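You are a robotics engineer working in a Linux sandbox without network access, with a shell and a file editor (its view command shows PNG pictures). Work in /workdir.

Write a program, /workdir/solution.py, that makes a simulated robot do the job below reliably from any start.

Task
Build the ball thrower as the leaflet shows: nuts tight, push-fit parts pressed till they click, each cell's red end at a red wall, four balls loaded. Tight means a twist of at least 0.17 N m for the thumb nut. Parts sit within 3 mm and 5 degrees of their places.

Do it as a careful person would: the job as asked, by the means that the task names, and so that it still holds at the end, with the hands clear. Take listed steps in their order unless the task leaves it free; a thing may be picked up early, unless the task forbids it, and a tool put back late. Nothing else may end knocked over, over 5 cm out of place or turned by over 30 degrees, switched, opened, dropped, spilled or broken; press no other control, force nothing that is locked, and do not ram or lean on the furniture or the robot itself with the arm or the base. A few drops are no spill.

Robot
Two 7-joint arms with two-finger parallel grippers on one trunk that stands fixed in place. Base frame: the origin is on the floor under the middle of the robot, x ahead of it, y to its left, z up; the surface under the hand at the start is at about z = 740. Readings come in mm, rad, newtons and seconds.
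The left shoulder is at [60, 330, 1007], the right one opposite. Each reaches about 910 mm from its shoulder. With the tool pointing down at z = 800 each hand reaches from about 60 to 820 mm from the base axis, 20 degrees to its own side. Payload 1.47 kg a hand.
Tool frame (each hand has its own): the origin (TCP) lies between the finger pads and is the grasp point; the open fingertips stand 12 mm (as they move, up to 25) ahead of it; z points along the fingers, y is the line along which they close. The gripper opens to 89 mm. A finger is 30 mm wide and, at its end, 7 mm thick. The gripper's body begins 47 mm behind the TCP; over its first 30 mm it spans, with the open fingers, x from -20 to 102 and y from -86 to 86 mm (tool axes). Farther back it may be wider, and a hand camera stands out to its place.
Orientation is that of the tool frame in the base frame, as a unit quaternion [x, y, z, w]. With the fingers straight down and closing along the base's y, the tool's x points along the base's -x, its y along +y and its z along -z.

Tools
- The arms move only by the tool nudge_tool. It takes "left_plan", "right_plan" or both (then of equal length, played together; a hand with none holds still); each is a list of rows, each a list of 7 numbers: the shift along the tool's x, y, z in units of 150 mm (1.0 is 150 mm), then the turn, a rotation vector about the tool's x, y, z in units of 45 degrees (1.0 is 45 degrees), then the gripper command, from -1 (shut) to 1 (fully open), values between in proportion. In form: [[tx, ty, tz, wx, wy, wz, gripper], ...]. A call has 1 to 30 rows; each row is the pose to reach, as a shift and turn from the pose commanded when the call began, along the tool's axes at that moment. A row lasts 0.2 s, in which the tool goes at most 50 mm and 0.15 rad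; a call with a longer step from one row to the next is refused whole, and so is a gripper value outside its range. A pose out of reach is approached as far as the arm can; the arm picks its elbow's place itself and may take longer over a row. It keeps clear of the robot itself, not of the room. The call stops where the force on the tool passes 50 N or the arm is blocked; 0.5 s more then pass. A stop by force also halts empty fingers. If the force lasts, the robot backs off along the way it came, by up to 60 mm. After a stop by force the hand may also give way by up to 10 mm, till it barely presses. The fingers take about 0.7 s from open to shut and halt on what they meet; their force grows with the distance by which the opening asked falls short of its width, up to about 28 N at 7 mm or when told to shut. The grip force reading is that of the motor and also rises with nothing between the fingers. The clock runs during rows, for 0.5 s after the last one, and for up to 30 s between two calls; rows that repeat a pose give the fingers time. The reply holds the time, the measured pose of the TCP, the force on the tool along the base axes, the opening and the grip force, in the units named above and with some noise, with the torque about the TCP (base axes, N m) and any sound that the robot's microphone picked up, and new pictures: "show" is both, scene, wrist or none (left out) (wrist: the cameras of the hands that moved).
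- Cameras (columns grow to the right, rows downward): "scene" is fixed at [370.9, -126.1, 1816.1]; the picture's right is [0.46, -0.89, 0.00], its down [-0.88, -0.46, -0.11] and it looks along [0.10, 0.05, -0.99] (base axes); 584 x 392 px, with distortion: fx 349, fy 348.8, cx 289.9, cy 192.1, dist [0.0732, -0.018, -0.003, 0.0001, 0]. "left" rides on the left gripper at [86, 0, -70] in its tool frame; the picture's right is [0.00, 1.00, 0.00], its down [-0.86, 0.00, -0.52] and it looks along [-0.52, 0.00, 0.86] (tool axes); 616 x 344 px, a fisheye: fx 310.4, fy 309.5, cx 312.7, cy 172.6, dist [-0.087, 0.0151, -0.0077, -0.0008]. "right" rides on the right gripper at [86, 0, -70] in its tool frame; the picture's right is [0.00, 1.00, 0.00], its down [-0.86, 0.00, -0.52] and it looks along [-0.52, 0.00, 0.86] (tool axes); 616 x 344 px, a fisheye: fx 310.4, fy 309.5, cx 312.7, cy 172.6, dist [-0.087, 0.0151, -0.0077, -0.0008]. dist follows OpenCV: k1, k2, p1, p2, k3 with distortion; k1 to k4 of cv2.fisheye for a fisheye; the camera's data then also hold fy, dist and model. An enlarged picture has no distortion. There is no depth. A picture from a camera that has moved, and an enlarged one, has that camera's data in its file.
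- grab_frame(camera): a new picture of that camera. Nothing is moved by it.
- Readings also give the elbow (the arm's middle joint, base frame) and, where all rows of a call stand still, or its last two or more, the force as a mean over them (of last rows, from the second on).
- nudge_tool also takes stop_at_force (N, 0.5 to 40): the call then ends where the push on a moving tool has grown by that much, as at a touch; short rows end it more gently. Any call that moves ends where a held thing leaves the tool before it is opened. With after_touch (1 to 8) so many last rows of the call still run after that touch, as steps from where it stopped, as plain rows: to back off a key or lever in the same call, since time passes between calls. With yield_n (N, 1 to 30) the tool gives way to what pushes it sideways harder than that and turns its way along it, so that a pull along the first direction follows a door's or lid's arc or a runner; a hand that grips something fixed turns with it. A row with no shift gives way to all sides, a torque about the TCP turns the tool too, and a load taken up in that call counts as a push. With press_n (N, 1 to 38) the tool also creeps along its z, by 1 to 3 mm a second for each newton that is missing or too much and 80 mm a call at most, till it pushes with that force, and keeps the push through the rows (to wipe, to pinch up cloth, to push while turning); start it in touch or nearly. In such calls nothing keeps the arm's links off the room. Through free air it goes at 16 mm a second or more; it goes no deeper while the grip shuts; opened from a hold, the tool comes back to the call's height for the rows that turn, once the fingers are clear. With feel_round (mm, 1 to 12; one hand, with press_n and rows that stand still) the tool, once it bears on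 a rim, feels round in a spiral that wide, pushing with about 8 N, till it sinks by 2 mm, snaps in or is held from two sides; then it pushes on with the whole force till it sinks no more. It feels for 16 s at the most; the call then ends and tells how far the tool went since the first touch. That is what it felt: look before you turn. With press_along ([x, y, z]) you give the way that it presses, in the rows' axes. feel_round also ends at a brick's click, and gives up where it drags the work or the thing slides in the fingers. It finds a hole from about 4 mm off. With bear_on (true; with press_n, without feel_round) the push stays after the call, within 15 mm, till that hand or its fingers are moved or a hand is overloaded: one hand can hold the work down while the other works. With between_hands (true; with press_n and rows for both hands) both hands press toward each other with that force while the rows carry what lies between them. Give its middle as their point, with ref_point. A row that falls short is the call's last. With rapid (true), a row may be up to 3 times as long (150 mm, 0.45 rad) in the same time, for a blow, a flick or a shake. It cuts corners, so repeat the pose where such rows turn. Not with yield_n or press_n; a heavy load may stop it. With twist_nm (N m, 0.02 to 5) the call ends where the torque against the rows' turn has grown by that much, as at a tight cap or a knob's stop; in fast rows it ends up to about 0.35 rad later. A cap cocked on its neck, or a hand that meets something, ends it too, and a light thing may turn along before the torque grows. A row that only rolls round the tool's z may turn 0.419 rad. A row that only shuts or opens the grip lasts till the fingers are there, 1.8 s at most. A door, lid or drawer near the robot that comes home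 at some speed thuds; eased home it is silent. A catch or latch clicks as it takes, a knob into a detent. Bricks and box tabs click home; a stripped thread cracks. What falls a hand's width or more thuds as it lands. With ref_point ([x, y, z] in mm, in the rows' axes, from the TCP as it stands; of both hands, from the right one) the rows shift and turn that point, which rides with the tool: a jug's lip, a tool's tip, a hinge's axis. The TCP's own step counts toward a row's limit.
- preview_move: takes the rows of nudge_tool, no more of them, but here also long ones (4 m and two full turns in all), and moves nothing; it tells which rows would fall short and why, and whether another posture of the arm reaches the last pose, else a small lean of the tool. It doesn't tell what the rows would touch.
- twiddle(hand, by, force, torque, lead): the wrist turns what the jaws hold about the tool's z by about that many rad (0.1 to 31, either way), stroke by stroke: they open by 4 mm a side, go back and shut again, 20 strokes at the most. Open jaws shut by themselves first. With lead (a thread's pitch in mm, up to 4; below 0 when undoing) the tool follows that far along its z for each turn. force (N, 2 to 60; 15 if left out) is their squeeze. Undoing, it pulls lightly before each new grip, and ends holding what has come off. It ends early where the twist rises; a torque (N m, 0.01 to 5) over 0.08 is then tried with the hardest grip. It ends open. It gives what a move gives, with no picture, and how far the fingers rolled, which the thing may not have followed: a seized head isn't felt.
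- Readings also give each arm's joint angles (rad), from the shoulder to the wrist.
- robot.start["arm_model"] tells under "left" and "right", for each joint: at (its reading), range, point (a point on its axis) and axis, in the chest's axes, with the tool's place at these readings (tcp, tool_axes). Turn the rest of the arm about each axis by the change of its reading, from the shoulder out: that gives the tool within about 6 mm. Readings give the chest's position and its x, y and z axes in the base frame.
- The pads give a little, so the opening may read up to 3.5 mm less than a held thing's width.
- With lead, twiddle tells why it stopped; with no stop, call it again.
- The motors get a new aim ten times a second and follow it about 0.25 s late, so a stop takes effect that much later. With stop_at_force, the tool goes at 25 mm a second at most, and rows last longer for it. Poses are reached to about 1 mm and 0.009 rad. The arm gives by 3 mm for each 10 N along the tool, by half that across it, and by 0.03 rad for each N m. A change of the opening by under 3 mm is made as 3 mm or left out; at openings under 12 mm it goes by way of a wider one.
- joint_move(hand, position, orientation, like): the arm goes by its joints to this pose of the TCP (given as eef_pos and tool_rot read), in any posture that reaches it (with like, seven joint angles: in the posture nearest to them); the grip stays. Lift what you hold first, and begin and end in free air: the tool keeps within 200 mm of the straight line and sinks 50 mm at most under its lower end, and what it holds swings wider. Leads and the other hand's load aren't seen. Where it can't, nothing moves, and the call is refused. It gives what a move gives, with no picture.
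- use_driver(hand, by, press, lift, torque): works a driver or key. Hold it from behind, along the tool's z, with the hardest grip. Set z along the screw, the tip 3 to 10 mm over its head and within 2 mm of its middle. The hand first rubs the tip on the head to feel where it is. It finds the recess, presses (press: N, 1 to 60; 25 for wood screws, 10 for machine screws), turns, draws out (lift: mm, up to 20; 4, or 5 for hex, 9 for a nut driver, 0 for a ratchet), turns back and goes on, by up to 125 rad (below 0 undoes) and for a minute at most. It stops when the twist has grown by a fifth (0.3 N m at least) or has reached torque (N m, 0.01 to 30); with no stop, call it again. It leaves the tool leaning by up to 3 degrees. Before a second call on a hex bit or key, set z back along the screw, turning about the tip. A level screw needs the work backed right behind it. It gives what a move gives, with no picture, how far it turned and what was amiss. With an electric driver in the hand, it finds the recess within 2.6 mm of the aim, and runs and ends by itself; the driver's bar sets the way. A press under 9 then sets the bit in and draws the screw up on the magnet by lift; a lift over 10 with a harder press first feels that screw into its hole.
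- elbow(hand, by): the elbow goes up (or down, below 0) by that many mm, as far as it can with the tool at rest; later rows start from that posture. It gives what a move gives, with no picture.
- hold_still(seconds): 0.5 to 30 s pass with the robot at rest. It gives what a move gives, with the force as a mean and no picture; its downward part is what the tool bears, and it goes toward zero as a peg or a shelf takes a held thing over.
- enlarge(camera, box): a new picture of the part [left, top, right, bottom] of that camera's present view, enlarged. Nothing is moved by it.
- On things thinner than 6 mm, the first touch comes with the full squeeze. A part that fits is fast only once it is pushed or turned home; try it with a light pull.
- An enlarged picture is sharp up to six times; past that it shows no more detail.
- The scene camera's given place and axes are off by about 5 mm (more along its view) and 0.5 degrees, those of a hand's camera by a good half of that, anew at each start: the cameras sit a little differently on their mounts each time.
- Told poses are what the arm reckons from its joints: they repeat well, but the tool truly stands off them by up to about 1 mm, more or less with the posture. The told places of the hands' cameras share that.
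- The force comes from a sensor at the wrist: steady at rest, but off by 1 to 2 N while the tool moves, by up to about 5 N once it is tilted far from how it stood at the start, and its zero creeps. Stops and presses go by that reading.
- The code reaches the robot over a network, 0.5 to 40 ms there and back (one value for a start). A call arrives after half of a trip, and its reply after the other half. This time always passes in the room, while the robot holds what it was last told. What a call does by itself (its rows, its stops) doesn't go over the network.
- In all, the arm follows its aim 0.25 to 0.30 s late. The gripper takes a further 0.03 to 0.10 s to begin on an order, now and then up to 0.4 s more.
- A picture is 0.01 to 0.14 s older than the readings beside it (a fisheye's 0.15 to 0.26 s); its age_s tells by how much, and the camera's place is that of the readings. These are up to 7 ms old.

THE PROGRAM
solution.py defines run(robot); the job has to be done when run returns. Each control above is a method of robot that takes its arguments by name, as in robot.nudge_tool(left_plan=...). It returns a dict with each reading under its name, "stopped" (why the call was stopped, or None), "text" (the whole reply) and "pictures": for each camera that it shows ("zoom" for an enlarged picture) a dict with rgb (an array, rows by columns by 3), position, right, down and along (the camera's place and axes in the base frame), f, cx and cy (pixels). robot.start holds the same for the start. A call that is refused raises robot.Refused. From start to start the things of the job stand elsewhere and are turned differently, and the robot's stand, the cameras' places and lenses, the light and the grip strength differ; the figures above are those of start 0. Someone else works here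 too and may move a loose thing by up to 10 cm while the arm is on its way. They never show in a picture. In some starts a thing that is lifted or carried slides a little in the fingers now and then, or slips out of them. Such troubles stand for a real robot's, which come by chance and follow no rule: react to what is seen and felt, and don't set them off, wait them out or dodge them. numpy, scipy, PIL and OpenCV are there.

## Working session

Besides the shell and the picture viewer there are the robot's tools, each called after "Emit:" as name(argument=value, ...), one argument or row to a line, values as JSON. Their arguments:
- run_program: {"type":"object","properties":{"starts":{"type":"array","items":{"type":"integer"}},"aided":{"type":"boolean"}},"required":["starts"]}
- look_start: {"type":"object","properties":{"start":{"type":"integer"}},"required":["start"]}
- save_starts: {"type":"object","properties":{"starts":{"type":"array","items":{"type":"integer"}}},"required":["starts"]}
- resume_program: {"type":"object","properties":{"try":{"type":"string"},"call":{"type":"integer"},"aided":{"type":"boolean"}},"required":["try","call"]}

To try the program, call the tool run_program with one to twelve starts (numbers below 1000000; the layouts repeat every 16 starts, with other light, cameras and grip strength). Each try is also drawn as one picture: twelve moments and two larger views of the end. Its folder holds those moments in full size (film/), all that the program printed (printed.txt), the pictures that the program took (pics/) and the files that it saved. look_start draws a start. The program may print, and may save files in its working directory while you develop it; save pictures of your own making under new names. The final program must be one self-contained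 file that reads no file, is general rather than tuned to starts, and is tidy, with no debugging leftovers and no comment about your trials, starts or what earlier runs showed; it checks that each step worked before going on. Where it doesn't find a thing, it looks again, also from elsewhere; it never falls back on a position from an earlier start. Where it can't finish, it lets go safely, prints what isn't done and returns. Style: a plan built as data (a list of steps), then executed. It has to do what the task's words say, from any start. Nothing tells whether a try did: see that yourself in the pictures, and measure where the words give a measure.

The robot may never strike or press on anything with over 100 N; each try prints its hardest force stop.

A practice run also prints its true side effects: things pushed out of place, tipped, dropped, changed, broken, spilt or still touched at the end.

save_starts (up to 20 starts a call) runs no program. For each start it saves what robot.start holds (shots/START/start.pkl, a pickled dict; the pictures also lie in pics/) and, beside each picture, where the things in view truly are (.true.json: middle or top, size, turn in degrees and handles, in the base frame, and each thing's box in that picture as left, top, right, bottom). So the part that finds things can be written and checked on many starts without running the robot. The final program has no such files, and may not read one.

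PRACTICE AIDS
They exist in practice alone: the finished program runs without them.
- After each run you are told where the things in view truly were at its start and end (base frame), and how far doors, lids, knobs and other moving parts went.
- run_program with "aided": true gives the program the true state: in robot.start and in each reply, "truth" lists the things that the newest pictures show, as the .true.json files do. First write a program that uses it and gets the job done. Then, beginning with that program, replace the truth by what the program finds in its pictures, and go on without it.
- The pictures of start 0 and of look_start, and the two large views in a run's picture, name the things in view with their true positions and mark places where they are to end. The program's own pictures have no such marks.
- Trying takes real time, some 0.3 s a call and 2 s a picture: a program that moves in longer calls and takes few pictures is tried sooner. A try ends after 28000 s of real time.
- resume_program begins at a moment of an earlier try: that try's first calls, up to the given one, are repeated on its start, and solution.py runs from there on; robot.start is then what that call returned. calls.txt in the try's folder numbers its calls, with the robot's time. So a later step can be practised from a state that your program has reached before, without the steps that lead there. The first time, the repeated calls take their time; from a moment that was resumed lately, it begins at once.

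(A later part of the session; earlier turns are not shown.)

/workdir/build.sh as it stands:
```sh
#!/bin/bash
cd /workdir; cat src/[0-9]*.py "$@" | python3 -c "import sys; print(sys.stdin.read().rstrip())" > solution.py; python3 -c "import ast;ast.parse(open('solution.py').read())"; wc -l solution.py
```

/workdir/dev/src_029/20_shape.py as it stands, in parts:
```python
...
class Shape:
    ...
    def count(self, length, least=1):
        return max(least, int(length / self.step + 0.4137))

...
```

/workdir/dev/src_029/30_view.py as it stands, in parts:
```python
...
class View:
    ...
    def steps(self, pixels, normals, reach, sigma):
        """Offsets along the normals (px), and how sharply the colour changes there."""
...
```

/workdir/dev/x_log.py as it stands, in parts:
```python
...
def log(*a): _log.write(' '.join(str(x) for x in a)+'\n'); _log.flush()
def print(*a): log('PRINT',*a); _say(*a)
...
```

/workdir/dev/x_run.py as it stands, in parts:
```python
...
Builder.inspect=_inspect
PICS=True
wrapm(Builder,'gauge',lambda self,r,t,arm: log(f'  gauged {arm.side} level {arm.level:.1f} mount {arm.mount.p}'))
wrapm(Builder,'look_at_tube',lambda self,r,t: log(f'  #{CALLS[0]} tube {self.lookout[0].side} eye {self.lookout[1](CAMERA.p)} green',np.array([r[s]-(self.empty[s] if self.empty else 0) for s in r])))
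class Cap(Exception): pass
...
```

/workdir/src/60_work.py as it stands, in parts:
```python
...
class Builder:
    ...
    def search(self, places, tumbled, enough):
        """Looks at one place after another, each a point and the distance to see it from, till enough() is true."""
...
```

```bash
cd /workdir; rm -rf dev/src_031; cp -r src dev/src_031; ./build.sh dev/x_log.py dev/x_run.py; cat > dev/verify.py <<'E'
import sys,re,os
for run in sys.argv[1:]:
    L=open(f'/workdir/runs/{run}/log.txt').read(); steps=re.split(r'\n=== ',L); out=[]
    for s in steps[1:]:
        name=s.split(' after')[0]; ins=re.findall(r'inspect (\w+) \[([^\]]*)\]',s); t=''
        if ins: v=[float(x) for x in ins[-1][1].split()]; t=f'{max(abs(v[0]),abs(v[1])):.1f},{v[2]:.1f}'+('' if ins[-1][0]=='fitted' else '!')
        out.append(name.split()[-1][:3]+':'+t+('*'*len(re.findall('heard: [^/]*snap',s)))+('P' if 'pop' in s else '')+(f"x{s.count('picked w')}" if s.count('picked w')!=1 else '')+''.join(f' T{x}' for x in re.findall(r'TWIST (\S+)',s)[-1:]))
    print('##',run,L.strip().split('\n')[-1]); print('  ',*out)
    for l in L.split('\n'):
        if re.search(r'PRINT|leant|passed its limit|left the tool|Traceback|blocked|CAPPED',l): print('    ',re.sub(r' F \[.*\| ',' ',l.strip())[:210])
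    e=[float(x.split()[1]) for x in re.findall(r'ELBOW \[([^\]]*)\]',L)]; print('     elbow y max',max(e,default=0),'thuds',L.count('thud'))
E
python3 - <<'E'
s=open('/workdir/dev/x_log.py').read()
if 'TWIST' not in s:
    s=s.replace("PICS=True\n","PICS=True\nwrapm(Arm,'grip',None,lambda self,o: o>30 and abs(self.twist)>0.1 and log(f'  TWIST {-self.twist:.2f}'))\n"); open('/workdir/dev/x_log.py','w').write(s)
E
./build.sh dev/x_log.py dev/x_run.py; python3 dev/verify.py 029_start8 029_start11
```

```text
2341 solution.py
2341 solution.py
## 029_start8 END 936.6 real 1591 cpu 55
   mot:1.0,0.4 mot:0.7,0.3 spa:0.6,-0.1 spa:1.0,-0.5 pla:0.6,-0.6 nut:0.3,0.3 nut:0.6,0.3 fly:0.6,-0.2* fly:0.3,-0.4* cel:0.2,-0.4* cel:0.0,-0.3*x2 boa:0.2,0.0* kno:0.2,-0.5* ser:0.3,0.5* fee:0.2,0.3* tub:0.0,0.8*x2 bal: bal: bal: bal:
     PRINT back cell: the cell is not where it was
     #450 [754.7]  {'press_n': 1, 'yield_n': 1.5} p [612.7 106.3 889.8] stopped in row 4 (left hand): the held thing left the tool; the commanded pose is now the measured one
     #485 [811.5]  {'press_n': 1, 'yield_n': 1.5} p [614.4 105.9 999.5] stopped in row 4 (left hand): the held thing left the tool; the commanded pose is now the measured one
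     PRINT The thrower is built and loaded.
     elbow y max 0 thuds 2
## 029_start11 END 982.9 real 1656 cpu 53
   mot:0.1,0.8 mot:0.1,-0.2 spa:1.2,-0.6 spa:0.7,-0.9 pla:0.9,-0.2 nut:0.7,0.6 nut:0.3,-0.2 fly:0.8,-0.3* fly:0.8,-0.4* cel:0.1,-0.6* cel:0.2,-0.0* boa:0.3,0.5* kno:0.3,0.0* ser:0.8,0.7* fee:0.3,0.3* tub:0.1,0.6* bal: bal: bal: bal:
     #235 [393.8]  {} p [382.4 203.9 976.6] the left forearm leant on something, up to 37 N / hardest press of base, trunk or arm so far: 36 N / stops so far: 1 / stopped in row 20 (left hand): the arm was blocked; 
     #454 [774.6]  {'press_n': 1, 'yield_n': 1.5} p [511.  -75.6 890. ] hardest press of base, trunk or arm so far: 36 N / stops so far: 1 / stopped in row 4 (right hand): the held thing left the tool; the commanded
     #477 [810.2]  {'press_n': 1, 'yield_n': 1.5} p [511.8 -75.4 999.6] hardest press of base, trunk or arm so far: 36 N / stops so far: 1 / stopped in row 4 (right hand): the held thing left the tool; the commanded
     PRINT The thrower is built and loaded.
     elbow y max 0 thuds 2
```

Emit:
run_program(
  starts=[27,10,14,15],
)

```text
start 27: the program ran to its end; ended at 994 s after 575 calls; force stops 0; side effects: none; picture: runs/031_start27/film.png
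truly, at the start (base frame, mm): thrower base middle [522.0, -74.0, 781.0], turned -88.0 degrees; clamp plate middle [564.0, -242.0, 760.0], turned 2.0 degrees; motor middle [521.0, 96.0, 781.0], turned -88.0 degrees; spacer middle [456.0, 94.0, 764.0], turned -88.0 degrees; motor middle [519.0, 156.0, 781.0], turned -88.0 degrees; spacer middle [454.0, 149.0, 764.0], turned -88.0 degrees; practice ball middle [596.0, 249.0, 768.0], turned -88.0 degrees; practice ball middle [598.0, 179.0, 768.0], turned -88.0 degrees; practice ball middle [666.0, 252.0, 768.0], turned -88.0 degrees; practice ball middle [668.0, 182.0, 768.0], turned -88.0 degrees; thumb nut middle [457.0, 214.0, 755.0], turned -88.0 degrees; flywheel middle [686.0, -313.0, 759.0], turned -88.0 degrees; lithium cell middle [479.0, -405.0, 757.0], turned -88.0 degrees; thumb nut middle [455.0, 274.0, 755.0], turned -88.0 degrees; flywheel middle [689.0, -403.0, 759.0], turned -88.0 degrees; lithium cell middle [534.0, -403.0, 757.0], turned -88.0 degrees
truly, at the end (base frame, mm): thrower base middle [513.0, -78.0, 781.0], turned -89.0 degrees; clamp plate middle [464.0, -78.0, 800.0], turned 91.0 degrees; motor middle [462.0, -31.0, 799.0], turned -95.0 degrees; spacer middle [464.0, -174.0, 782.0], turned -112.0 degrees; motor middle [464.0, -126.0, 799.0], turned -116.0 degrees; spacer middle [462.0, 18.0, 782.0], turned -95.0 degrees; practice ball middle [519.0, -79.0, 826.0], turned -114.0 degrees; practice ball middle [519.0, -76.0, 866.0], turned -104.0 degrees; practice ball middle [518.0, -78.0, 905.0], turned 110.0 degrees; practice ball middle [520.0, -77.0, 945.0], turned -114.0 degrees; thumb nut middle [464.0, -174.0, 810.0], turned -153.0 degrees; flywheel middle [462.0, -31.0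, 826.0], turned -66.0 degrees; lithium cell middle [528.0, 1.0, 777.0], turned -89.0 degrees; thumb nut middle [462.0, 18.0, 810.0], turned -148.0 degrees; flywheel middle [464.0, -126.0, 826.0], turned -55.0 degrees; lithium cell middle [568.0, 1.0, 777.0], turned -89.0 degrees
The thrower is built and loaded.

start 10: the program ran to its end; ended at 985 s after 579 calls; force stops 0; side effects: none; picture: runs/031_start10/film.png
truly, at the start (base frame, mm): thrower base middle [588.0, 26.0, 781.0], turned -90.0 degrees; clamp plate middle [624.0, -143.0, 760.0], turned 0.0 degrees; motor middle [592.0, 196.0, 781.0], turned -90.0 degrees; spacer middle [527.0, 196.0, 764.0], turned -90.0 degrees; motor middle [592.0, 256.0, 781.0], turned -90.0 degrees; spacer middle [527.0, 251.0, 764.0], turned -90.0 degrees; practice ball middle [671.0, 347.0, 768.0], turned -90.0 degrees; practice ball middle [672.0, 277.0, 768.0], turned -90.0 degrees; practice ball middle [741.0, 347.0, 768.0], turned -90.0 degrees; practice ball middle [742.0, 277.0, 768.0], turned -90.0 degrees; thumb nut middle [532.0, 316.0, 755.0], turned -90.0 degrees; flywheel middle [745.0, -218.0, 759.0], turned -90.0 degrees; lithium cell middle [535.0, -304.0, 757.0], turned -90.0 degrees; thumb nut middle [531.0, 376.0, 755.0], turned -90.0 degrees; flywheel middle [745.0, -308.0, 759.0], turned -90.0 degrees; lithium cell middle [590.0, -304.0, 757.0], turned -90.0 degrees
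truly, at the end (base frame, mm): thrower base middle [578.0, 24.0, 781.0], turned -92.0 degrees; clamp plate middle [528.0, 26.0, 800.0], turned 88.0 degrees; motor middle [529.0, 73.0, 799.0], turned -91.0 degrees; spacer middle [524.0, -70.0, 782.0], turned -136.0 degrees; motor middle [526.0, -22.0, 799.0], turned -152.0 degrees; practice ball middle [586.0, 26.0, 826.0], turned -127.0 degrees; practice ball middle [582.0, 23.0, 865.0], turned -76.0 degrees; practice ball middle [585.0, 24.0, 903.0], turned -12.0 degrees; practice ball middle [582.0, 24.0, 942.0], turned -106.0 degrees; thumb nut middle [525.0, -70.0, 810.0], turned -169.0 degrees; flywheel middle [529.0, 73.0, 826.0], turned -80.0 degrees; lithium cell middle [596.0, 102.0, 777.0], turned -92.0 degrees; thumb nut middle [530.0, 122.0, 810.0], turned -152.0 degrees; flywheel middle [526.0, -22.0, 826.0], turned -59.0 degrees; lithium cell middle [636.0, 101.0, 777.0], turned -91.0 degrees; ball chute middle [583.0, 24.0, 816.0], turned -92.0 degrees
right flywheel: the right hand did not arrive (stopped in row 9 (right hand): the held thing left the tool; the commanded pose is now the measured one)
The thrower is built and loaded.

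start 14: the simulator could not run this start; take another

start 15: the program ran to its end; ended at 844 s after 508 calls; force stops 0; side effects: none; picture: runs/031_start15/film.png
truly, at the start (base frame, mm): thrower base middle [538.0, 10.0, 781.0], turned -95.0 degrees; clamp plate middle [557.0, -162.0, 760.0], turned -5.0 degrees; motor middle [558.0, 179.0, 781.0], turned -95.0 degrees; spacer middle [494.0, 185.0, 764.0], turned -95.0 degrees; motor middle [564.0, 239.0, 781.0], turned -95.0 degrees; spacer middle [499.0, 240.0, 764.0], turned -95.0 degrees; practice ball middle [652.0, 321.0, 768.0], turned -95.0 degrees; practice ball middle [645.0, 252.0, 768.0], turned -95.0 degrees; practice ball middle [721.0, 315.0, 768.0], turned -95.0 degrees; practice ball middle [715.0, 245.0, 768.0], turned -95.0 degrees; thumb nut middle [510.0, 304.0, 755.0], turned -95.0 degrees; flywheel middle [670.0, -248.0, 759.0], turned -95.0 degrees; lithium cell middle [453.0, -313.0, 757.0], turned -95.0 degrees; thumb nut middle [515.0, 364.0, 755.0], turned -95.0 degrees; flywheel middle [662.0, -337.0, 759.0], turned -95.0 degrees; lithium cell middle [508.0, -318.0, 757.0], turned -95.0 degrees
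truly, at the end (base frame, mm): thrower base middle [534.0, 5.0, 781.0], turned -96.0 degrees; clamp plate middle [483.0, 11.0, 800.0], turned 84.0 degrees; motor middle [479.0, -37.0, 799.0], turned -119.0 degrees; spacer middle [474.0, -86.0, 782.0], turned -116.0 degrees; motor middle [488.0, 58.0, 799.0], turned -134.0 degrees; spacer middle [494.0, 106.0, 782.0], turned -119.0 degrees; practice ball middle [538.0, 4.0, 866.0], turned -18.0 degrees; practice ball middle [542.0, 6.0, 826.0], turned -111.0 degrees; practice ball middle [539.0, 3.0, 945.0], turned -135.0 degrees; practice ball middle [540.0, 6.0, 905.0], turned 38.0 degrees; thumb nut middle [475.0, -85.0, 810.0], turned -169.0 degrees; flywheel middle [479.0, -37.0, 826.0], turned -86.0 degrees; lithium cell middle [557.0, 81.0, 777.0], turned -96.0 degrees; thumb nut middle [493.0, 106.0, 810.0], turned -158.0 degrees; flywheel middle [488.0, 58.0, 826.0], turned -83.0 degrees; lithium cell middle [597.0, 78.0, 777.0], turned -96.0 degrees
The thrower is built and loaded.
```

```bash
cd /workdir; ls; ls dev; ls runs 2>/dev/null | tail -20; export OMP_NUM_THREADS=1; cat dev/verify.py
```

```text
build.sh
dev
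pics
runs
shots
solution.py
src
start0
D_ball.pk
D_base.pk
D_base2.pk
D_board.pk
D_cell.pk
D_feeder.pk
D_knob.pk
D_motor.pk
D_nut.pk
D_plate.pk
D_servo.pk
D_spacer.pk
D_tube.pk
D_wheel.pk
colours.py
core.py
dl.sh
he_l.pk
leaf.py
lg.sh
lib0.py
loc.py
m_base.py
m_base2.py
m_base3.py
m_fing.py
m_parts.py
measure.py
mkresume.py
old_edges.py
ortho.py
reach.py
sh.py
src_021
src_025
src_026
src_027
src_029
src_031
src_old
t1.py
t10.py
t11.py
t12.py
t13.py
t14.py
t15.py
t16.py
t17.py
t18.py
t19.py
t2.py
t20.py
t21.py
t22.py
t23.py
t24.py
t25.py
t26.py
t27.py
t28.py
t29.py
t3.py
t30.py
t31.py
t32.py
t33.py
t34.py
t35.py
t4.py
t5.py
t6.py
t7.py
t8.py
tri.py
verify.py
viz.py
x1.py
x2.py
x3.py
x4.py
x5.py
x6.py
x_blob.py
x_common.py
x_drop.py
x_elbow.py
x_log.py
x_roll.py
x_run.py
021_start13
022_start13
022_start6
023_start13
024_start1
024_start4
025_start1
025_start4
026_start2
026_start7
027_start3
027_start9
028_start4
029_start11
029_start8
030_start11
031_start10
031_start14
031_start15
031_start27
import sys,re,os
for run in sys.argv[1:]:
    L=open(f'/workdir/runs/{run}/log.txt').read(); steps=re.split(r'\n=== ',L); out=[]
    for s in steps[1:]:
        name=s.split(' after')[0]; ins=re.findall(r'inspect (\w+) \[([^\]]*)\]',s); t=''
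        if ins: v=[float(x) for x in ins[-1][1].split()]; t=f'{max(abs(v[0]),abs(v[1])):.1f},{v[2]:.1f}'+('' if ins[-1][0]=='fitted' else '!')
        out.append(name.split()[-1][:3]+':'+t+('*'*len(re.findall('heard: [^/]*snap',s)))+('P' if 'pop' in s else '')+(f"x{s.count('picked w')}" if s.count('picked w')!=1 else '')+''.join(f' T{x}' for x in re.findall(r'TWIST (\S+)',s)[-1:]))
    print('##',run,L.strip().split('\n')[-1]); print('  ',*out)
    for l in L.split('\n'):
        if re.search(r'PRINT|leant|passed its limit|left the tool|Traceback|blocked|CAPPED',l): print('    ',re.sub(r' F \[.*\| ',' ',l.strip())[:210])
    e=[float(x.split()[1]) for x in re.findall(r'ELBOW \[([^\]]*)\]',L)]; print('     elbow y max',max(e,default=0),'thuds',L.count('thud'))
```

```bash
cd /workdir; export OMP_NUM_THREADS=1; python3 dev/verify.py 031_start27 031_start10 031_start15; ls runs/031_start27; wc -l src/*.py; nproc
```

```text
## 031_start27 END 993.7 real 1830 cpu 54
   mot:0.4,0.8 mot:0.5,-0.5 spa:0.8,-0.6 spa:1.2,-1.4 pla:0.6,0.0 nut:0.5,0.4 nut:0.2,-0.6 fly:0.6,-0.6* fly:0.7,-0.7* cel:0.1,-0.4* cel:0.2,-0.1* boa:0.6,-1.4* kno:0.2,-0.3* ser:0.8,0.5* fee:0.2,0.2* tub:0.1,0.5* bal: bal: bal: bal:
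     #483 [820.5]  {'press_n': 1, 'yield_n': 1.5} p [519.9 -77.2 890.2] stopped in row 4 (right hand): the held thing left the tool; the commanded pose is now the measured one
     #506 [857.9]  {'press_n': 1, 'yield_n': 1.5} p [ 521.4  -76.8 1000.1] stopped in row 2 (right hand): the held thing left the tool; the commanded pose is now the measured one
     PRINT The thrower is built and loaded.
     elbow y max 351.2 thuds 1
## 031_start10 END 985.2 real 1875 cpu 65
   mot:0.3,0.6 mot:0.7,0.4 spa:1.4,-0.9 spa:1.2,-0.7 pla:0.3,-0.3 nut:0.6,0.3 nut:0.5,0.2 fly:0.9,-0.2* fly:0.7,-0.1*x2 cel:0.1,0.1*x2 cel:0.1,-0.1* boa:0.5,-0.7* kno:0.9,-0.5* ser:0.7,0.5* fee:0.1,0.5* tub:0.1,0.8* bal: bal: bal: bal:
     #331 [526.9]  {} p [ 705.5 -253.4  806.8] stopped in row 9 (right hand): the held thing left the tool; the commanded pose is now the measured one
     PRINT right flywheel: the right hand did not arrive (stopped in row 9 (right hand): the held thing left the tool; the commanded pose is now the measured one)
     #494 [825.5]  {'press_n': 1, 'yield_n': 1.5} p [583.6  23.  890. ] stopped in row 4 (left hand): the held thing left the tool; the commanded pose is now the measured one
     PRINT The thrower is built and loaded.
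     elbow y max 347.0 thuds 2
## 031_start15 END 844.1 real 1641 cpu 47
   mot:0.8,0.4 mot:1.0,0.4 spa:1.8,-0.7 spa:0.6,-0.7 pla:0.7,-0.2 nut:0.1,0.0 nut:1.1,-0.1 fly:0.3,-0.7* fly:0.2,-0.4* cel:0.3,0.0* cel:0.2,-0.1* boa:0.2,0.5* kno:0.1,-0.4* ser:1.0,0.7* fee:0.1,0.7* tub:0.1,1.0* bal: bal: bal: bal:
     #422 [690.9]  {'press_n': 1, 'yield_n': 1.5} p [542.    0.1 890.1] stopped in row 3 (left hand): the held thing left the tool; the commanded pose is now the measured one
     #445 [725.9]  {'press_n': 1, 'yield_n': 1.5} p [ 538.3    5.8 1000.2] stopped in row 4 (left hand): the held thing left the tool; the commanded pose is now the measured one
     PRINT The thrower is built and loaded.
     elbow y max 0 thuds 1
calls.txt
film
film.png
log.txt
o009_base.jpg
o010_plate.jpg
o011_feeder.jpg
o012_tube.jpg
o013_ball.jpg
o014_ball.jpg
o015_servo.jpg
o016_knob.jpg
o017_spacer.jpg
o018_spacer.jpg
o019_spacer.jpg
o025_ball.jpg
o026_ball.jpg
o027_motor.jpg
o028_motor.jpg
o029_nut.jpg
o030_nut.jpg
o031_spacer.jpg
o032_spacer.jpg
o033_spacer.jpg
o034_spacer.jpg
o040_flywheel.jpg
o041_flywheel.jpg
o042_cell.jpg
o043_cell.jpg
o044_board.jpg
o055_spacer.jpg
o074_locate.jpg
o079_load.jpg
o086_inspect.jpg
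o093_locate.jpg
o098_load.jpg
o104_inspect.jpg
o111_locate.jpg
o116_load.jpg
o124_inspect.jpg
o131_locate.jpg
o137_load.jpg
o145_inspect.jpg
o149_locate.jpg
o154_load.jpg
o160_inspect.jpg
o167_locate.jpg
o173_load.jpg
o180_inspect.jpg
o184_inspect.jpg
o191_inspect.jpg
o198_inspect.jpg
o205_inspect.jpg
o212_inspect.jpg
o219_inspect.jpg
o226_inspect.jpg
o233_inspect.jpg
o242_inspect.jpg
o246_locate.jpg
o252_load.jpg
o258_inspect.jpg
o266_inspect.jpg
o273_inspect.jpg
o280_inspect.jpg
o287_inspect.jpg
o294_inspect.jpg
o301_inspect.jpg
o308_inspect.jpg
o322_inspect.jpg
o326_locate.jpg
o332_load.jpg
o339_inspect.jpg
o344_locate.jpg
o350_load.jpg
o357_inspect.jpg
o360_locate.jpg
o366_load.jpg
o376_inspect.jpg
o379_locate.jpg
o385_load.jpg
o395_inspect.jpg
o398_locate.jpg
o403_load.jpg
o412_inspect.jpg
o414_inspect.jpg
o420_inspect.jpg
o423_locate.jpg
o428_load.jpg
o435_inspect.jpg
o438_locate.jpg
o444_load.jpg
o452_inspect.jpg
o459_feeder.jpg
o462_locate.jpg
o467_load.jpg
o473_inspect.jpg
o479_inspect.jpg
o485_inspect.jpg
o488_locate.jpg
o494_load.jpg
o500_inspect.jpg
o502_inspect.jpg
o508_inspect.jpg
o519_locate.jpg
o525_load.jpg
o533_locate.jpg
o539_load.jpg
o547_locate.jpg
o553_load.jpg
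o561_locate.jpg
o567_load.jpg
pics
printed.txt
solution.py
state00.pk
state01.pk
state02.pk
state03.pk
state04.pk
state05.pk
state06.pk
state07.pk
state08.pk
state09.pk
state10.pk
state11.pk
state12.pk
state13.pk
state14.pk
state15.pk
state16.pk
state17.pk
state18.pk
state19.pk
v002.pk
v004.pk
v008.pk
v009.pk
v010.pk
v011.pk
v012.pk
v013.pk
v014.pk
v015.pk
v016.pk
v017.pk
v018.pk
v019.pk
v024.pk
v025.pk
v026.pk
v027.pk
v028.pk
v029.pk
v030.pk
v031.pk
v032.pk
v033.pk
v034.pk
v039.pk
v040.pk
v041.pk
v042.pk
v043.pk
v044.pk
v046.pk
v048.pk
v054.pk
v055.pk
v061.pk
v069.pk
v073.pk
v074.pk
v077.pk
v079.pk
v086.pk
v092.pk
v093.pk
v096.pk
v098.pk
v104.pk
v110.pk
v111.pk
v114.pk
v116.pk
v124.pk
v130.pk
v131.pk
v134.pk
v137.pk
v145.pk
v148.pk
v149.pk
v152.pk
v154.pk
v160.pk
v166.pk
v167.pk
v170.pk
v173.pk
v180.pk
v184.pk
v191.pk
v198.pk
v205.pk
v212.pk
v219.pk
v226.pk
v233.pk
v242.pk
v245.pk
v246.pk
v249.pk
v252.pk
v258.pk
v266.pk
v273.pk
v280.pk
v287.pk
v294.pk
v301.pk
v308.pk
v322.pk
v325.pk
v326.pk
v329.pk
v332.pk
v339.pk
v343.pk
v344.pk
v347.pk
v350.pk
v357.pk
v359.pk
v360.pk
v363.pk
v366.pk
v376.pk
v378.pk
v379.pk
v382.pk
v385.pk
v395.pk
v397.pk
v398.pk
v401.pk
v403.pk
v412.pk
v414.pk
v420.pk
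v422.pk
v423.pk
v426.pk
v428.pk
v435.pk
v437.pk
v438.pk
v441.pk
v444.pk
v452.pk
v458.pk
v459.pk
v461.pk
v462.pk
v465.pk
v467.pk
v473.pk
v479.pk
v485.pk
v487.pk
v488.pk
v491.pk
v494.pk
v500.pk
v502.pk
v508.pk
v514.pk
v518.pk
v519.pk
v522.pk
v525.pk
v530.pk
v532.pk
v533.pk
v536.pk
v539.pk
v544.pk
v546.pk
v547.pk
v550.pk
v553.pk
v558.pk
v560.pk
v561.pk
v564.pk
v567.pk
v572.pk
    10 src/00_head.py
    85 src/10_geometry.py
   208 src/20_shape.py
   136 src/25_parts.py
   140 src/27_kinds.py
   107 src/30_view.py
    77 src/32_fit.py
   176 src/34_find.py
   223 src/40_arm.py
   296 src/50_bench.py
   260 src/55_moves.py
   492 src/60_work.py
  2210 total
1
```

```bash
cd /workdir; cat src/00_head.py src/27_kinds.py src/40_arm.py
```

```text
"""Builds the ball thrower as its leaflet shows."""
import functools
import itertools
from dataclasses import dataclass, field

import cv2
import numpy as np
from scipy.spatial.transform import Rotation


@dataclass(frozen=True)
class Grip:
    """The pads close on the point along one of the part's axes, width apart; their tips pass it by one of depths."""
    width: float
    point: tuple
    depths: tuple
    axis: str = "y"


@dataclass(eq=False)
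class Kind:
    """A kind of part. Its first grip is the one to fit it with; the others serve to shift it or stand it up."""
    name: str
    shape: Shape
    colour: int
    usual: float               # the share of its edges that a good picture bears out
    grips: tuple = ()
    period: float = 0          # the turn about its z after which it looks the same; 0 if it is round
    reversible: bool = False   # whether it looks the same upside down

    @property
    def upright(self):
        """How it is turned in the thrower, against the base."""
        return turn(Y, 90) if self is CELL else np.eye(3)

    @property
    def coloured(self):
        """The middle of the skin that has its main colour."""
        return self.shape.points[self.shape.colours == self.colour].mean(0)

    def tilt(self, R):
        """How far that turn tips it from how it is in the thrower (degrees)."""
        tilt = abs(angle_between(R[2], Z) - angle_between(self.upright[2], Z))
        return 0.0 if self is BALL else min(tilt, 180 - tilt) if self.reversible else tilt

    def likenesses(self, pose):
        """The poses in which it looks as it does at this one; of a round part, those in which its y is about level."""
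        spins = np.arange(0, 360, self.period or 15)
        if not self.period and abs(pose.R[2, 2]) < 0.99:
            spins = spins + np.degrees(np.arctan2(pose.R[2, 1], pose.R[2, 0]))
        poses = [pose * Pose(R=turn(Z, spin)) for spin in spins]
        poses = [each for each in poses if self.period or abs(each.R[2, 1]) < 0.25]
        return poses + [each * self.reversal for each in poses if self.reversible]

    @property
    def reversal(self):
        return Pose(2 * self.shape.middle * Z, turn(X, 180))

    def nearest(self, pose, other):
        """Of the poses in which it looks as it does at pose, the one nearest to the other."""
        if self.reversible and pose.R[:, 2] @ other.R[:, 2] < 0:
            pose = pose * self.reversal
        R = pose.R.T @ other.R
        spin = np.degrees(np.arctan2(R[1, 0] - R[0, 1], R[0, 0] + R[1, 1]))
        return pose * Pose(R=R if self is BALL else turn(Z, spin - wrap(spin, self.period) if self.period else spin))


PEGS = pegs_shape()
BASE = Kind("base", base_shape(), WOOD, 0.52, period=360)
PLATE = Kind("clamp plate", plate_shape(), WHITE, 0.7,
             (Grip(42, (0, 0, 2.5), (7, 4, 1.2)), Grip(42, (25, 0, 2.5), (4, 1.2)), Grip(42, (60, 0, 2.5), (4, 1.2))), 180, True)
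FEEDER = Kind("feeder", feeder_shape(), ORANGE, 0.6,
              (Grip(54, (0, 0, 91), (10, 6)), Grip(54, (0, 0, 91), (10, 6), "x"), Grip(50, (0, 3, 60), (10, 0), "x"),
               Grip(30, (0, 0, 18), (10, 3)), Grip(30, (0, 0, 18), (10, 3), "x")), 360)
TUBE = Kind("tube", tube_shape(), BLUE, 0.68,
            (Grip(58, (0, 0, 117.5), (14, 10, 6)), Grip(47, (0, 0, 75), (10, 6)), Grip(47, (0, 0, 50), (10, 6)),
             Grip(47, (0, 0, 25), (10, 6))))
WHEEL = Kind("flywheel", wheel_shape(), YELLOW, 0.5,
             (Grip(56, (0, 0, 10.8), (7.5, 4, 1, -3)), Grip(21.6, (0, 0, 10.8), (-6, -14), "z")), reversible=True)
BALL = Kind("ball", ball_shape(), LIME, 0.7, (Grip(40, (0, 0, 0), (8, 5)),))
CELL = Kind("cell", cell_shape(), TEAL, 0.7,
            (Grip(18.3, (0, 0, 0), (6, 3, 1.5)), Grip(18.3, (0, 0, 15), (6, 3)), Grip(18.3, (0, 0, -15), (6, 3)),
             Grip(18.3, (0, 0, 30), (6, 3)), Grip(18.3, (0, 0, -30), (6, 3)), Grip(64.2, (0, 0, 0), (5, 1), "z")))
BOARD = Kind("control board", board_shape(), RED, 0.5, (Grip(30, (0, 0, 9), (2,)), Grip(46, (0, 0, 9), (6, 3), "x"),
                                                        Grip(30, (0, 0, 9), (6, -4))), 360)
MOTOR = Kind("motor", motor_shape(), YELLOW, 0.52,
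             (Grip(24, (0, 0, 22), (8, 5, 2)), Grip(24, (0, 0, 10), (5, 2)), Grip(11, (0, 0, 44), (6, 3)),
              Grip(67, (0, 0, 33.5), (6, 3), "z")))
SERVO = Kind("servo", servo_shape(), BLUE, 0.55,
             (Grip(12, (-2, 0, 21), (3.5, 1)), Grip(12, (0, 0, 13), (5, 1, -3)), Grip(32, (0, 0, 17), (5, 1, -3), "x"),
              Grip(23, (0, 0, 6), (2, -2), "x"), Grip(30.7, (-5.5, 0, 15.3), (4, 1), "z")), 360)
NUT = Kind("thumb nut", nut_shape(), RED, 0.65,
           (Grip(25, (0, 0, 9.7), (6, 3, 1, -1)), Grip(14.75, (0, 0, 7.4), (5, 0), "z")))
KNOB = Kind("knob", knob_shape(), WHITE, 0.5,
            (Grip(19.1, (0, 0, 11), (6, 3, 0)), Grip(19.1, (0, 0, 7), (3, 0, -2)), Grip(17, (0, 0, 8.5), (5, 1), "z")))
SPACER = Kind("spacer", spacer_shape(), DARK, 0.66,
              (Grip(15, (0, 0, 22), (10, 5, 2)), Grip(15, (0, 0, 15.6), (5, 2)), Grip(15, (0, 0, 29), (5, 2)),
               Grip(31.2, (0, 0, 15.6), (5, 1), "z")), reversible=True)
KINDS = (BASE, PLATE, FEEDER, TUBE, WHEEL, BALL, CELL, BOARD, MOTOR, SERVO, NUT, KNOB, SPACER)  # the largest first


# ---------------------------------------------------------------- the leaflet

@dataclass(eq=False)
class Step:
    """One part to fit, and its place on the base."""
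    name: str
    kind: Kind
    place: tuple
    finish: str          # how it gets home: it rests, is screwed, is pushed in the grip, is pressed by the fingertips, or drops
    entry: float = 0     # how far over its place it first meets its seat
    inside: float = 15   # below this height it has found its way in
    top: tuple = ()      # where fingertips can press on it: x and z from its place, and how far apart they are
    fall: float = 0      # how far over its place it is let go

    @property
    def seat(self):
        return Pose(self.place, self.kind.upright)

    @property
    def handover(self):
        return self.seat.raised(self.fall)


TIGHT = 0.28   # N m, with some to spare over what the thumb nuts need

PLAN = [
    Step("left motor", MOTOR, (-47.5, -50, DECK), "rest", 12, 3),
    Step("right motor", MOTOR, (47.5, -50, DECK), "rest", 12, 3),
    Step("left spacer", SPACER, (-96, -50, DECK), "rest", 47, 3),
    Step("right spacer", SPACER, (96, -50, DECK), "rest", 47, 3),
    Step("clamp plate", PLATE, (0, -50, 49), "rest", 36, 2.5),
    Step("left thumb nut", NUT, (-96, -50, 54), "screw", 11, 8.3),
    Step("right thumb nut", NUT, (96, -50, 54), "screw", 11, 8.3),
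    Step("left flywheel", WHEEL, (-47.5, -50, 67), "push", 18, 8, (0, 21.6, 36)),
    Step("right flywheel", WHEEL, (47.5, -50, 67), "push", 18, 8, (0, 21.6, 36)),
    Step("front cell", CELL, (-78, 16, 29), "push", 17, 7.5, (0, 9.2, 0)),
    Step("back cell", CELL, (-78, 56, 29), "push", 17, 7.5, (0, 9.2, 0)),
    Step("control board", BOARD, (78, 38, DECK), "push", 6, 3.5, (10, 30.4, 0)),
    Step("knob", KNOB, (88, 38, 36.5), "push", 12, 6, (0, 17, 0)),
    Step("servo", SERVO, (0, 61.5, 44.8), "push", 7.5, 4, (-2, 30.7, 0)),
    Step("feeder", FEEDER, (0, 6, DECK), "press", 9, 5, (0, 99.4, 43)),
    Step("tube", TUBE, (0, 6, 107.9), "press", 10, 6, (0, 119.5, 46)),
    Step("first ball", BALL, (0, 6, 77), "drop", fall=162),
    Step("second ball", BALL, (0, 6, 117), "drop", fall=122),
    Step("third ball", BALL, (0, 6, 157), "drop", fall=82),
    Step("fourth ball", BALL, (0, 6, 197), "drop", fall=42),
]


# ---------------------------------------------------------------- the arms

FULL_OPENING = 88.8
CAMERA = Pose((86, 0, -70), turn(Y, -31.13) @ turn(Z, 90))


class Trouble(Exception):
    """Something did not go as planned; it may be tried again."""


class DeadEnd(Exception):
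    """The job cannot be finished."""


def down(yaw=0.0, pitch=0.0):
    """The tool pointing down: at yaw 0 its camera is on the robot's side; a pitch below 0 leans the fingers away."""
    return turn(Z, yaw) @ np.diag([-1.0, 1.0, -1.0]) @ turn(Y, pitch)


def lean_and_yaw(R):
    """Splits a tool's orientation into its lean from straight down (a rotation vector) and its yaw."""
    lean = unit(np.cross(-Z, R[:, 2])) * np.radians(angle_between(-Z, R[:, 2]))
    upright = Rotation.from_rotvec(-lean).as_matrix() @ R
    return lean, float(np.degrees(np.arctan2(-upright[1, 0], -upright[0, 0])))


class Arm:
    """One arm with its gripper and camera. aim is the pose that it was last told to keep."""

    def __init__(self, robot, side, readings):
        self.robot, self.side, self.readings = robot, side, readings
        self.sign = 1 if side == "left" else -1
        self.model = {key: np.array(value) for key, value in readings["arm_model"][side].items()}
        self.chest = Pose(readings["chest position"], np.transpose(readings["chest axes"]))
        self.shoulder = self.chest(self.model["point"][0])
        # The hand waits at rest. It comes and goes by the gate, so that the elbow never swings out to the side.
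        self.rest = Pose(self.shoulder + (190, 25 * self.sign, 0), down(45 * self.sign))
        self.gate = Pose(self.shoulder + (420, -20 * self.sign, 0), self.rest.R)
        self.aim, self.opening = self.pose, min(self.width, FULL_OPENING)
        self.mount, self.calibrated, self.lens = Pose(), False, View(readings["pictures"][side])
        self.green = self.lens.mat
        self.clicked = False
        self.level = None   # the mat's height as this arm has felt it

    @property
    def pose(self):
        return Pose(self.readings[self.side + "_eef_pos"],
                    Rotation.from_quat(self.readings[self.side + "_tool_rot"]).as_matrix())

    @property
    def width(self):
        return self.readings[self.side + "_grip_width"]

    @property
    def angles(self):
        return self.readings[self.side + "_joint angles"]

    @property
    def twist(self):
        """The torque about the tool's z."""
        return float(self.readings[self.side + "_moment"] @ self.pose.R[:, 2])

    def call(self, name, **arguments):
        try:
            reply = getattr(self.robot, name)(**arguments)
        except self.robot.Refused as refusal:
            raise Trouble(f"the {self.side} arm refused: {refusal}") from None
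        self.readings.update(reply)
        for line in reply["text"].splitlines():
            if line.startswith("heard") and ("snap" in line or "pop" in line):
                self.clicked = line.rfind("snap") > line.rfind("pop")
        return reply

    def is_at(self, pose):
        off, askew = pose.gap(self.pose)
        return off < 6 and askew < 3

    def holds(self, width):
        return 0.7 * width < self.width < width + 3

    def posture(self, tool):
        """The wrist's wind (0 to 360), bend and distance from the shoulder, and how far the elbow is behind that."""
        along = tool.R[..., 2]
        heel = forearm = tool.p - 247 * along - self.shoulder
        for _ in range(3):
            out = unit(forearm - along * dot(forearm, along)[..., None])
            wrist = heel - 76 * out
            stretch = np.linalg.norm(wrist, axis=-1, keepdims=True)
            dip = np.arccos(np.minimum(1, (351.2 ** 2 + stretch ** 2 - 297.6 ** 2) / (2 * 351.2 * stretch))) + 0.22
            forearm = np.cos(dip) * wrist + np.sin(dip) * stretch * unit(wrist * wrist[..., 2:] - Z * stretch ** 2)
        wind = np.degrees(np.arctan2(dot(out, tool.R[..., 1]), -dot(out, tool.R[..., 0])))
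        behind = 351.2 * np.cos(np.arcsin(wrist[..., 2:] / stretch) - dip + 0.22)[..., 0] - np.hypot(wrist[..., 0], wrist[..., 1])
        return (-self.sign * wind) % 360, angle_between(forearm, along), stretch[..., 0], behind

    def strain(self, tool):
        """How awkward these poses are for the arm; infinite where they are out of reach."""
        wind, bend, stretch, behind = self.posture(tool)
        possible = (230 < stretch) & (stretch < 636) & (14 < bend) & (bend < 165) & (8 < wind) & (wind < 345)
        off_other = np.linalg.norm((tool.p - 200 * tool.R[..., 2] - self.rest.p * (1, -1, 1))[..., :2], axis=-1)
        near_limits = np.maximum([(stretch - 620) / 10, (25 - bend) / 10, (35 - wind) / 8, (behind - 10) / 8,
                                  (300 - off_other) / 20], 0).sum(0)
        return np.where(possible & (off_other > 230), stretch / 300 + abs(wind - 70) / 150 + near_limits, np.inf)

    def upright_angles(self, tool):
        """The joint angles that reach that pose with the elbow straight above the line from shoulder to wrist."""
        way, goal = tool.p - self.shoulder, self.chest.inverse() * tool
        angles = np.array([-self.sign * np.arctan2(way[1], way[0]), 0.3, 0, 1.7, 0, 1.2,
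                           np.radians(self.posture(tool)[0]) - np.pi])
        for _ in range(25):
            link, points, axes = Pose(), [], []
            for point, axis, angle in zip(self.model["point"], self.model["axis"], angles - self.model["at"]):
                points.append(link(point))
                axes.append(link.R @ axis)
                link = link * Pose().changed(np.r_[0, 0, 0, axis * angle], point)
            tcp = link * Pose(self.model["tcp"], self.model["tool_axes"].T)
            miss = np.r_[(goal.p - tcp.p) / 300, Rotation.from_matrix(goal.R @ tcp.R.T).as_rotvec()]
            slopes = np.hstack([np.cross(axes, tcp.p - points) / 300, axes]).T * [1, 1, 0, 1, 1, 1, 1]
            angles += np.clip(slopes.T @ np.linalg.solve(slopes @ slopes.T + 0.003 * np.eye(6), miss), -0.3, 0.3)
        return angles

    def swing(self, goal):
        """Goes by the joints, which also sets the elbow upright again."""
        self.call("joint_move", hand=self.side, position=goal.p.tolist(), like=self.upright_angles(goal).tolist(),
                  orientation=Rotation.from_matrix(goal.R).as_quat().tolist())
        self.aim = self.pose

    def play(self, poses, **options):
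        """One call of nudge_tool through these poses."""
        back, grip = self.aim.inverse(), float(np.clip(2 * self.opening / FULL_OPENING - 1, -1, 1))
        rows = [[*(back(pose.p) / 150), *(Rotation.from_matrix(back.R @ pose.R).as_rotvec() * 4 / np.pi), grip]
                for pose in poses]
        reply = self.call("nudge_tool", **{self.side + "_plan": np.array(rows).tolist()}, **options)
        if reply["stopped"] or "press_n" in options or not self.is_at(poses[-1]):
            self.aim = self.pose
        else:
            self.aim = poses[-1].blend(self.pose, 0.4)
        return reply

    def move(self, *corners, pace=45.0, rest=0, **options):
        """Straight lines through the corners, pace mm a row; rest: rows to stand still at the end."""
        ahead = [*corners, *corners[-1:] * rest]
        while ahead:
            poses = list(in_steps([self.aim, *ahead], pace, 8))[1:]
            count = next((k for k, pose in enumerate(poses[:30]) if self.aim.gap(pose)[1] > 165), 30)
            reply = self.play(poses[:count], **options)
            ahead = [] if reply["stopped"] else poses[count:]
        return reply

    def go(self, *corners, **options):
        """A move through free air, which has to arrive."""
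        reply = self.move(*corners, **options)
        if not reply["stopped"] and not self.is_at(corners[-1]):
            reply = self.move(corners[-1], pace=10, rest=2)
        if reply["stopped"] or not self.is_at(corners[-1]):
            raise Trouble(f"the {self.side} hand did not arrive ({reply['stopped'] or 'out of reach'})")

    def creep(self, *corners, pace=3.0, force=4.0):
        """A slow move, reckoned from where the tool truly is, that ends at a touch. Tells whether there was one."""
        self.aim = self.pose
        return bool(self.move(*corners, pace=pace, stop_at_force=force)["stopped"])

    def press(self, force, feel=0):
        """Pushes straight down; the tool gives way sideways, or else feels round that far for a way in."""
        way = {"feel_round": feel} if feel else {"yield_n": 1.5}
        self.play([self.aim] * 7, press_n=force, press_along=(self.aim.R.T @ -Z).tolist(), **way)

    def sweep(self, start, goal):
        """Corners from one pose to another that turn the wrist the way round that stays within its range."""
        (lean0, yaw0), (lean1, yaw1) = lean_and_yaw(start.R), lean_and_yaw(goal.R)
        wound = np.degrees(self.angles[6]) + 180
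        change = self.sign * (self.posture(goal)[0] - wound)
        change += wrap(yaw1 - yaw0 - change)
        count = int(abs(change) / 60) + 1
        return [Pose(start.p + share * (goal.p - start.p),
                     Rotation.from_rotvec(lean0 + share * (lean1 - lean0)).as_matrix() @ down(yaw0 + share * change))
                for share in np.arange(1, count + 1) / count]

    def roll_room(self):
        """How far (rad) the wrist can still roll backward and forward."""
        wound = -self.sign * self.angles[6]
        return -2.8 - wound, 2.8 - wound

    def roll(self, angle, sink=0.0, pace=0.41, **options):
        """Rolls the tool about its z (rad) while it sinks along it."""
        count = int(abs(angle) / pace) + 1
        shares = np.arange(1, count + 1) / count
        return self.play([self.aim * Pose(share * sink * Z, turn(Z, np.degrees(share * angle))) for share in shares],
                         **options)

    def grip(self, opening):
        self.opening = opening
        aim = self.aim
        self.play([aim])
        self.aim = aim

    @property
    def fingers(self):
        return hand_shape(round(self.width), False), self.pose

    def calibrate(self, view):
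        """Finds the open fingers in a picture, which tells where the camera truly sits."""
        view.camera = view.told
        tool = view.told * CAMERA.inverse()
        seen, support = fit(view, hand_shape(FULL_OPENING, False), tool, (3, 3, 3, 0.3, 0.3, 0.3), reach=9, axes=tool.R)
        if support > 0.4:
            self.mount, self.calibrated = Pose((tool.p - seen.p) @ view.told.R), True
        view.camera = view.told * self.mount

    def look(self):
        view = View(self.call("grab_frame", camera=self.side)["pictures"][self.side], self.mount, self.green)
        self.green = view.mat
        return view

    def look_at(self, points):
        """An enlarged picture that holds these points."""
        pixels = self.lens.project(points, self.pose * CAMERA * self.mount)
        pixels = np.clip(pixels, 0, self.lens.size)
        size = np.clip(np.ptp(pixels, axis=0), 90, 300)
        low = np.clip((pixels.min(0) + pixels.max(0) - size) / 2, 0, self.lens.size - size)
        reply = self.call("enlarge", camera=self.side, box=[int(edge) for edge in (*low, *(low + size))])
        return View(reply["pictures"]["zoom"], self.mount, self.green)
```

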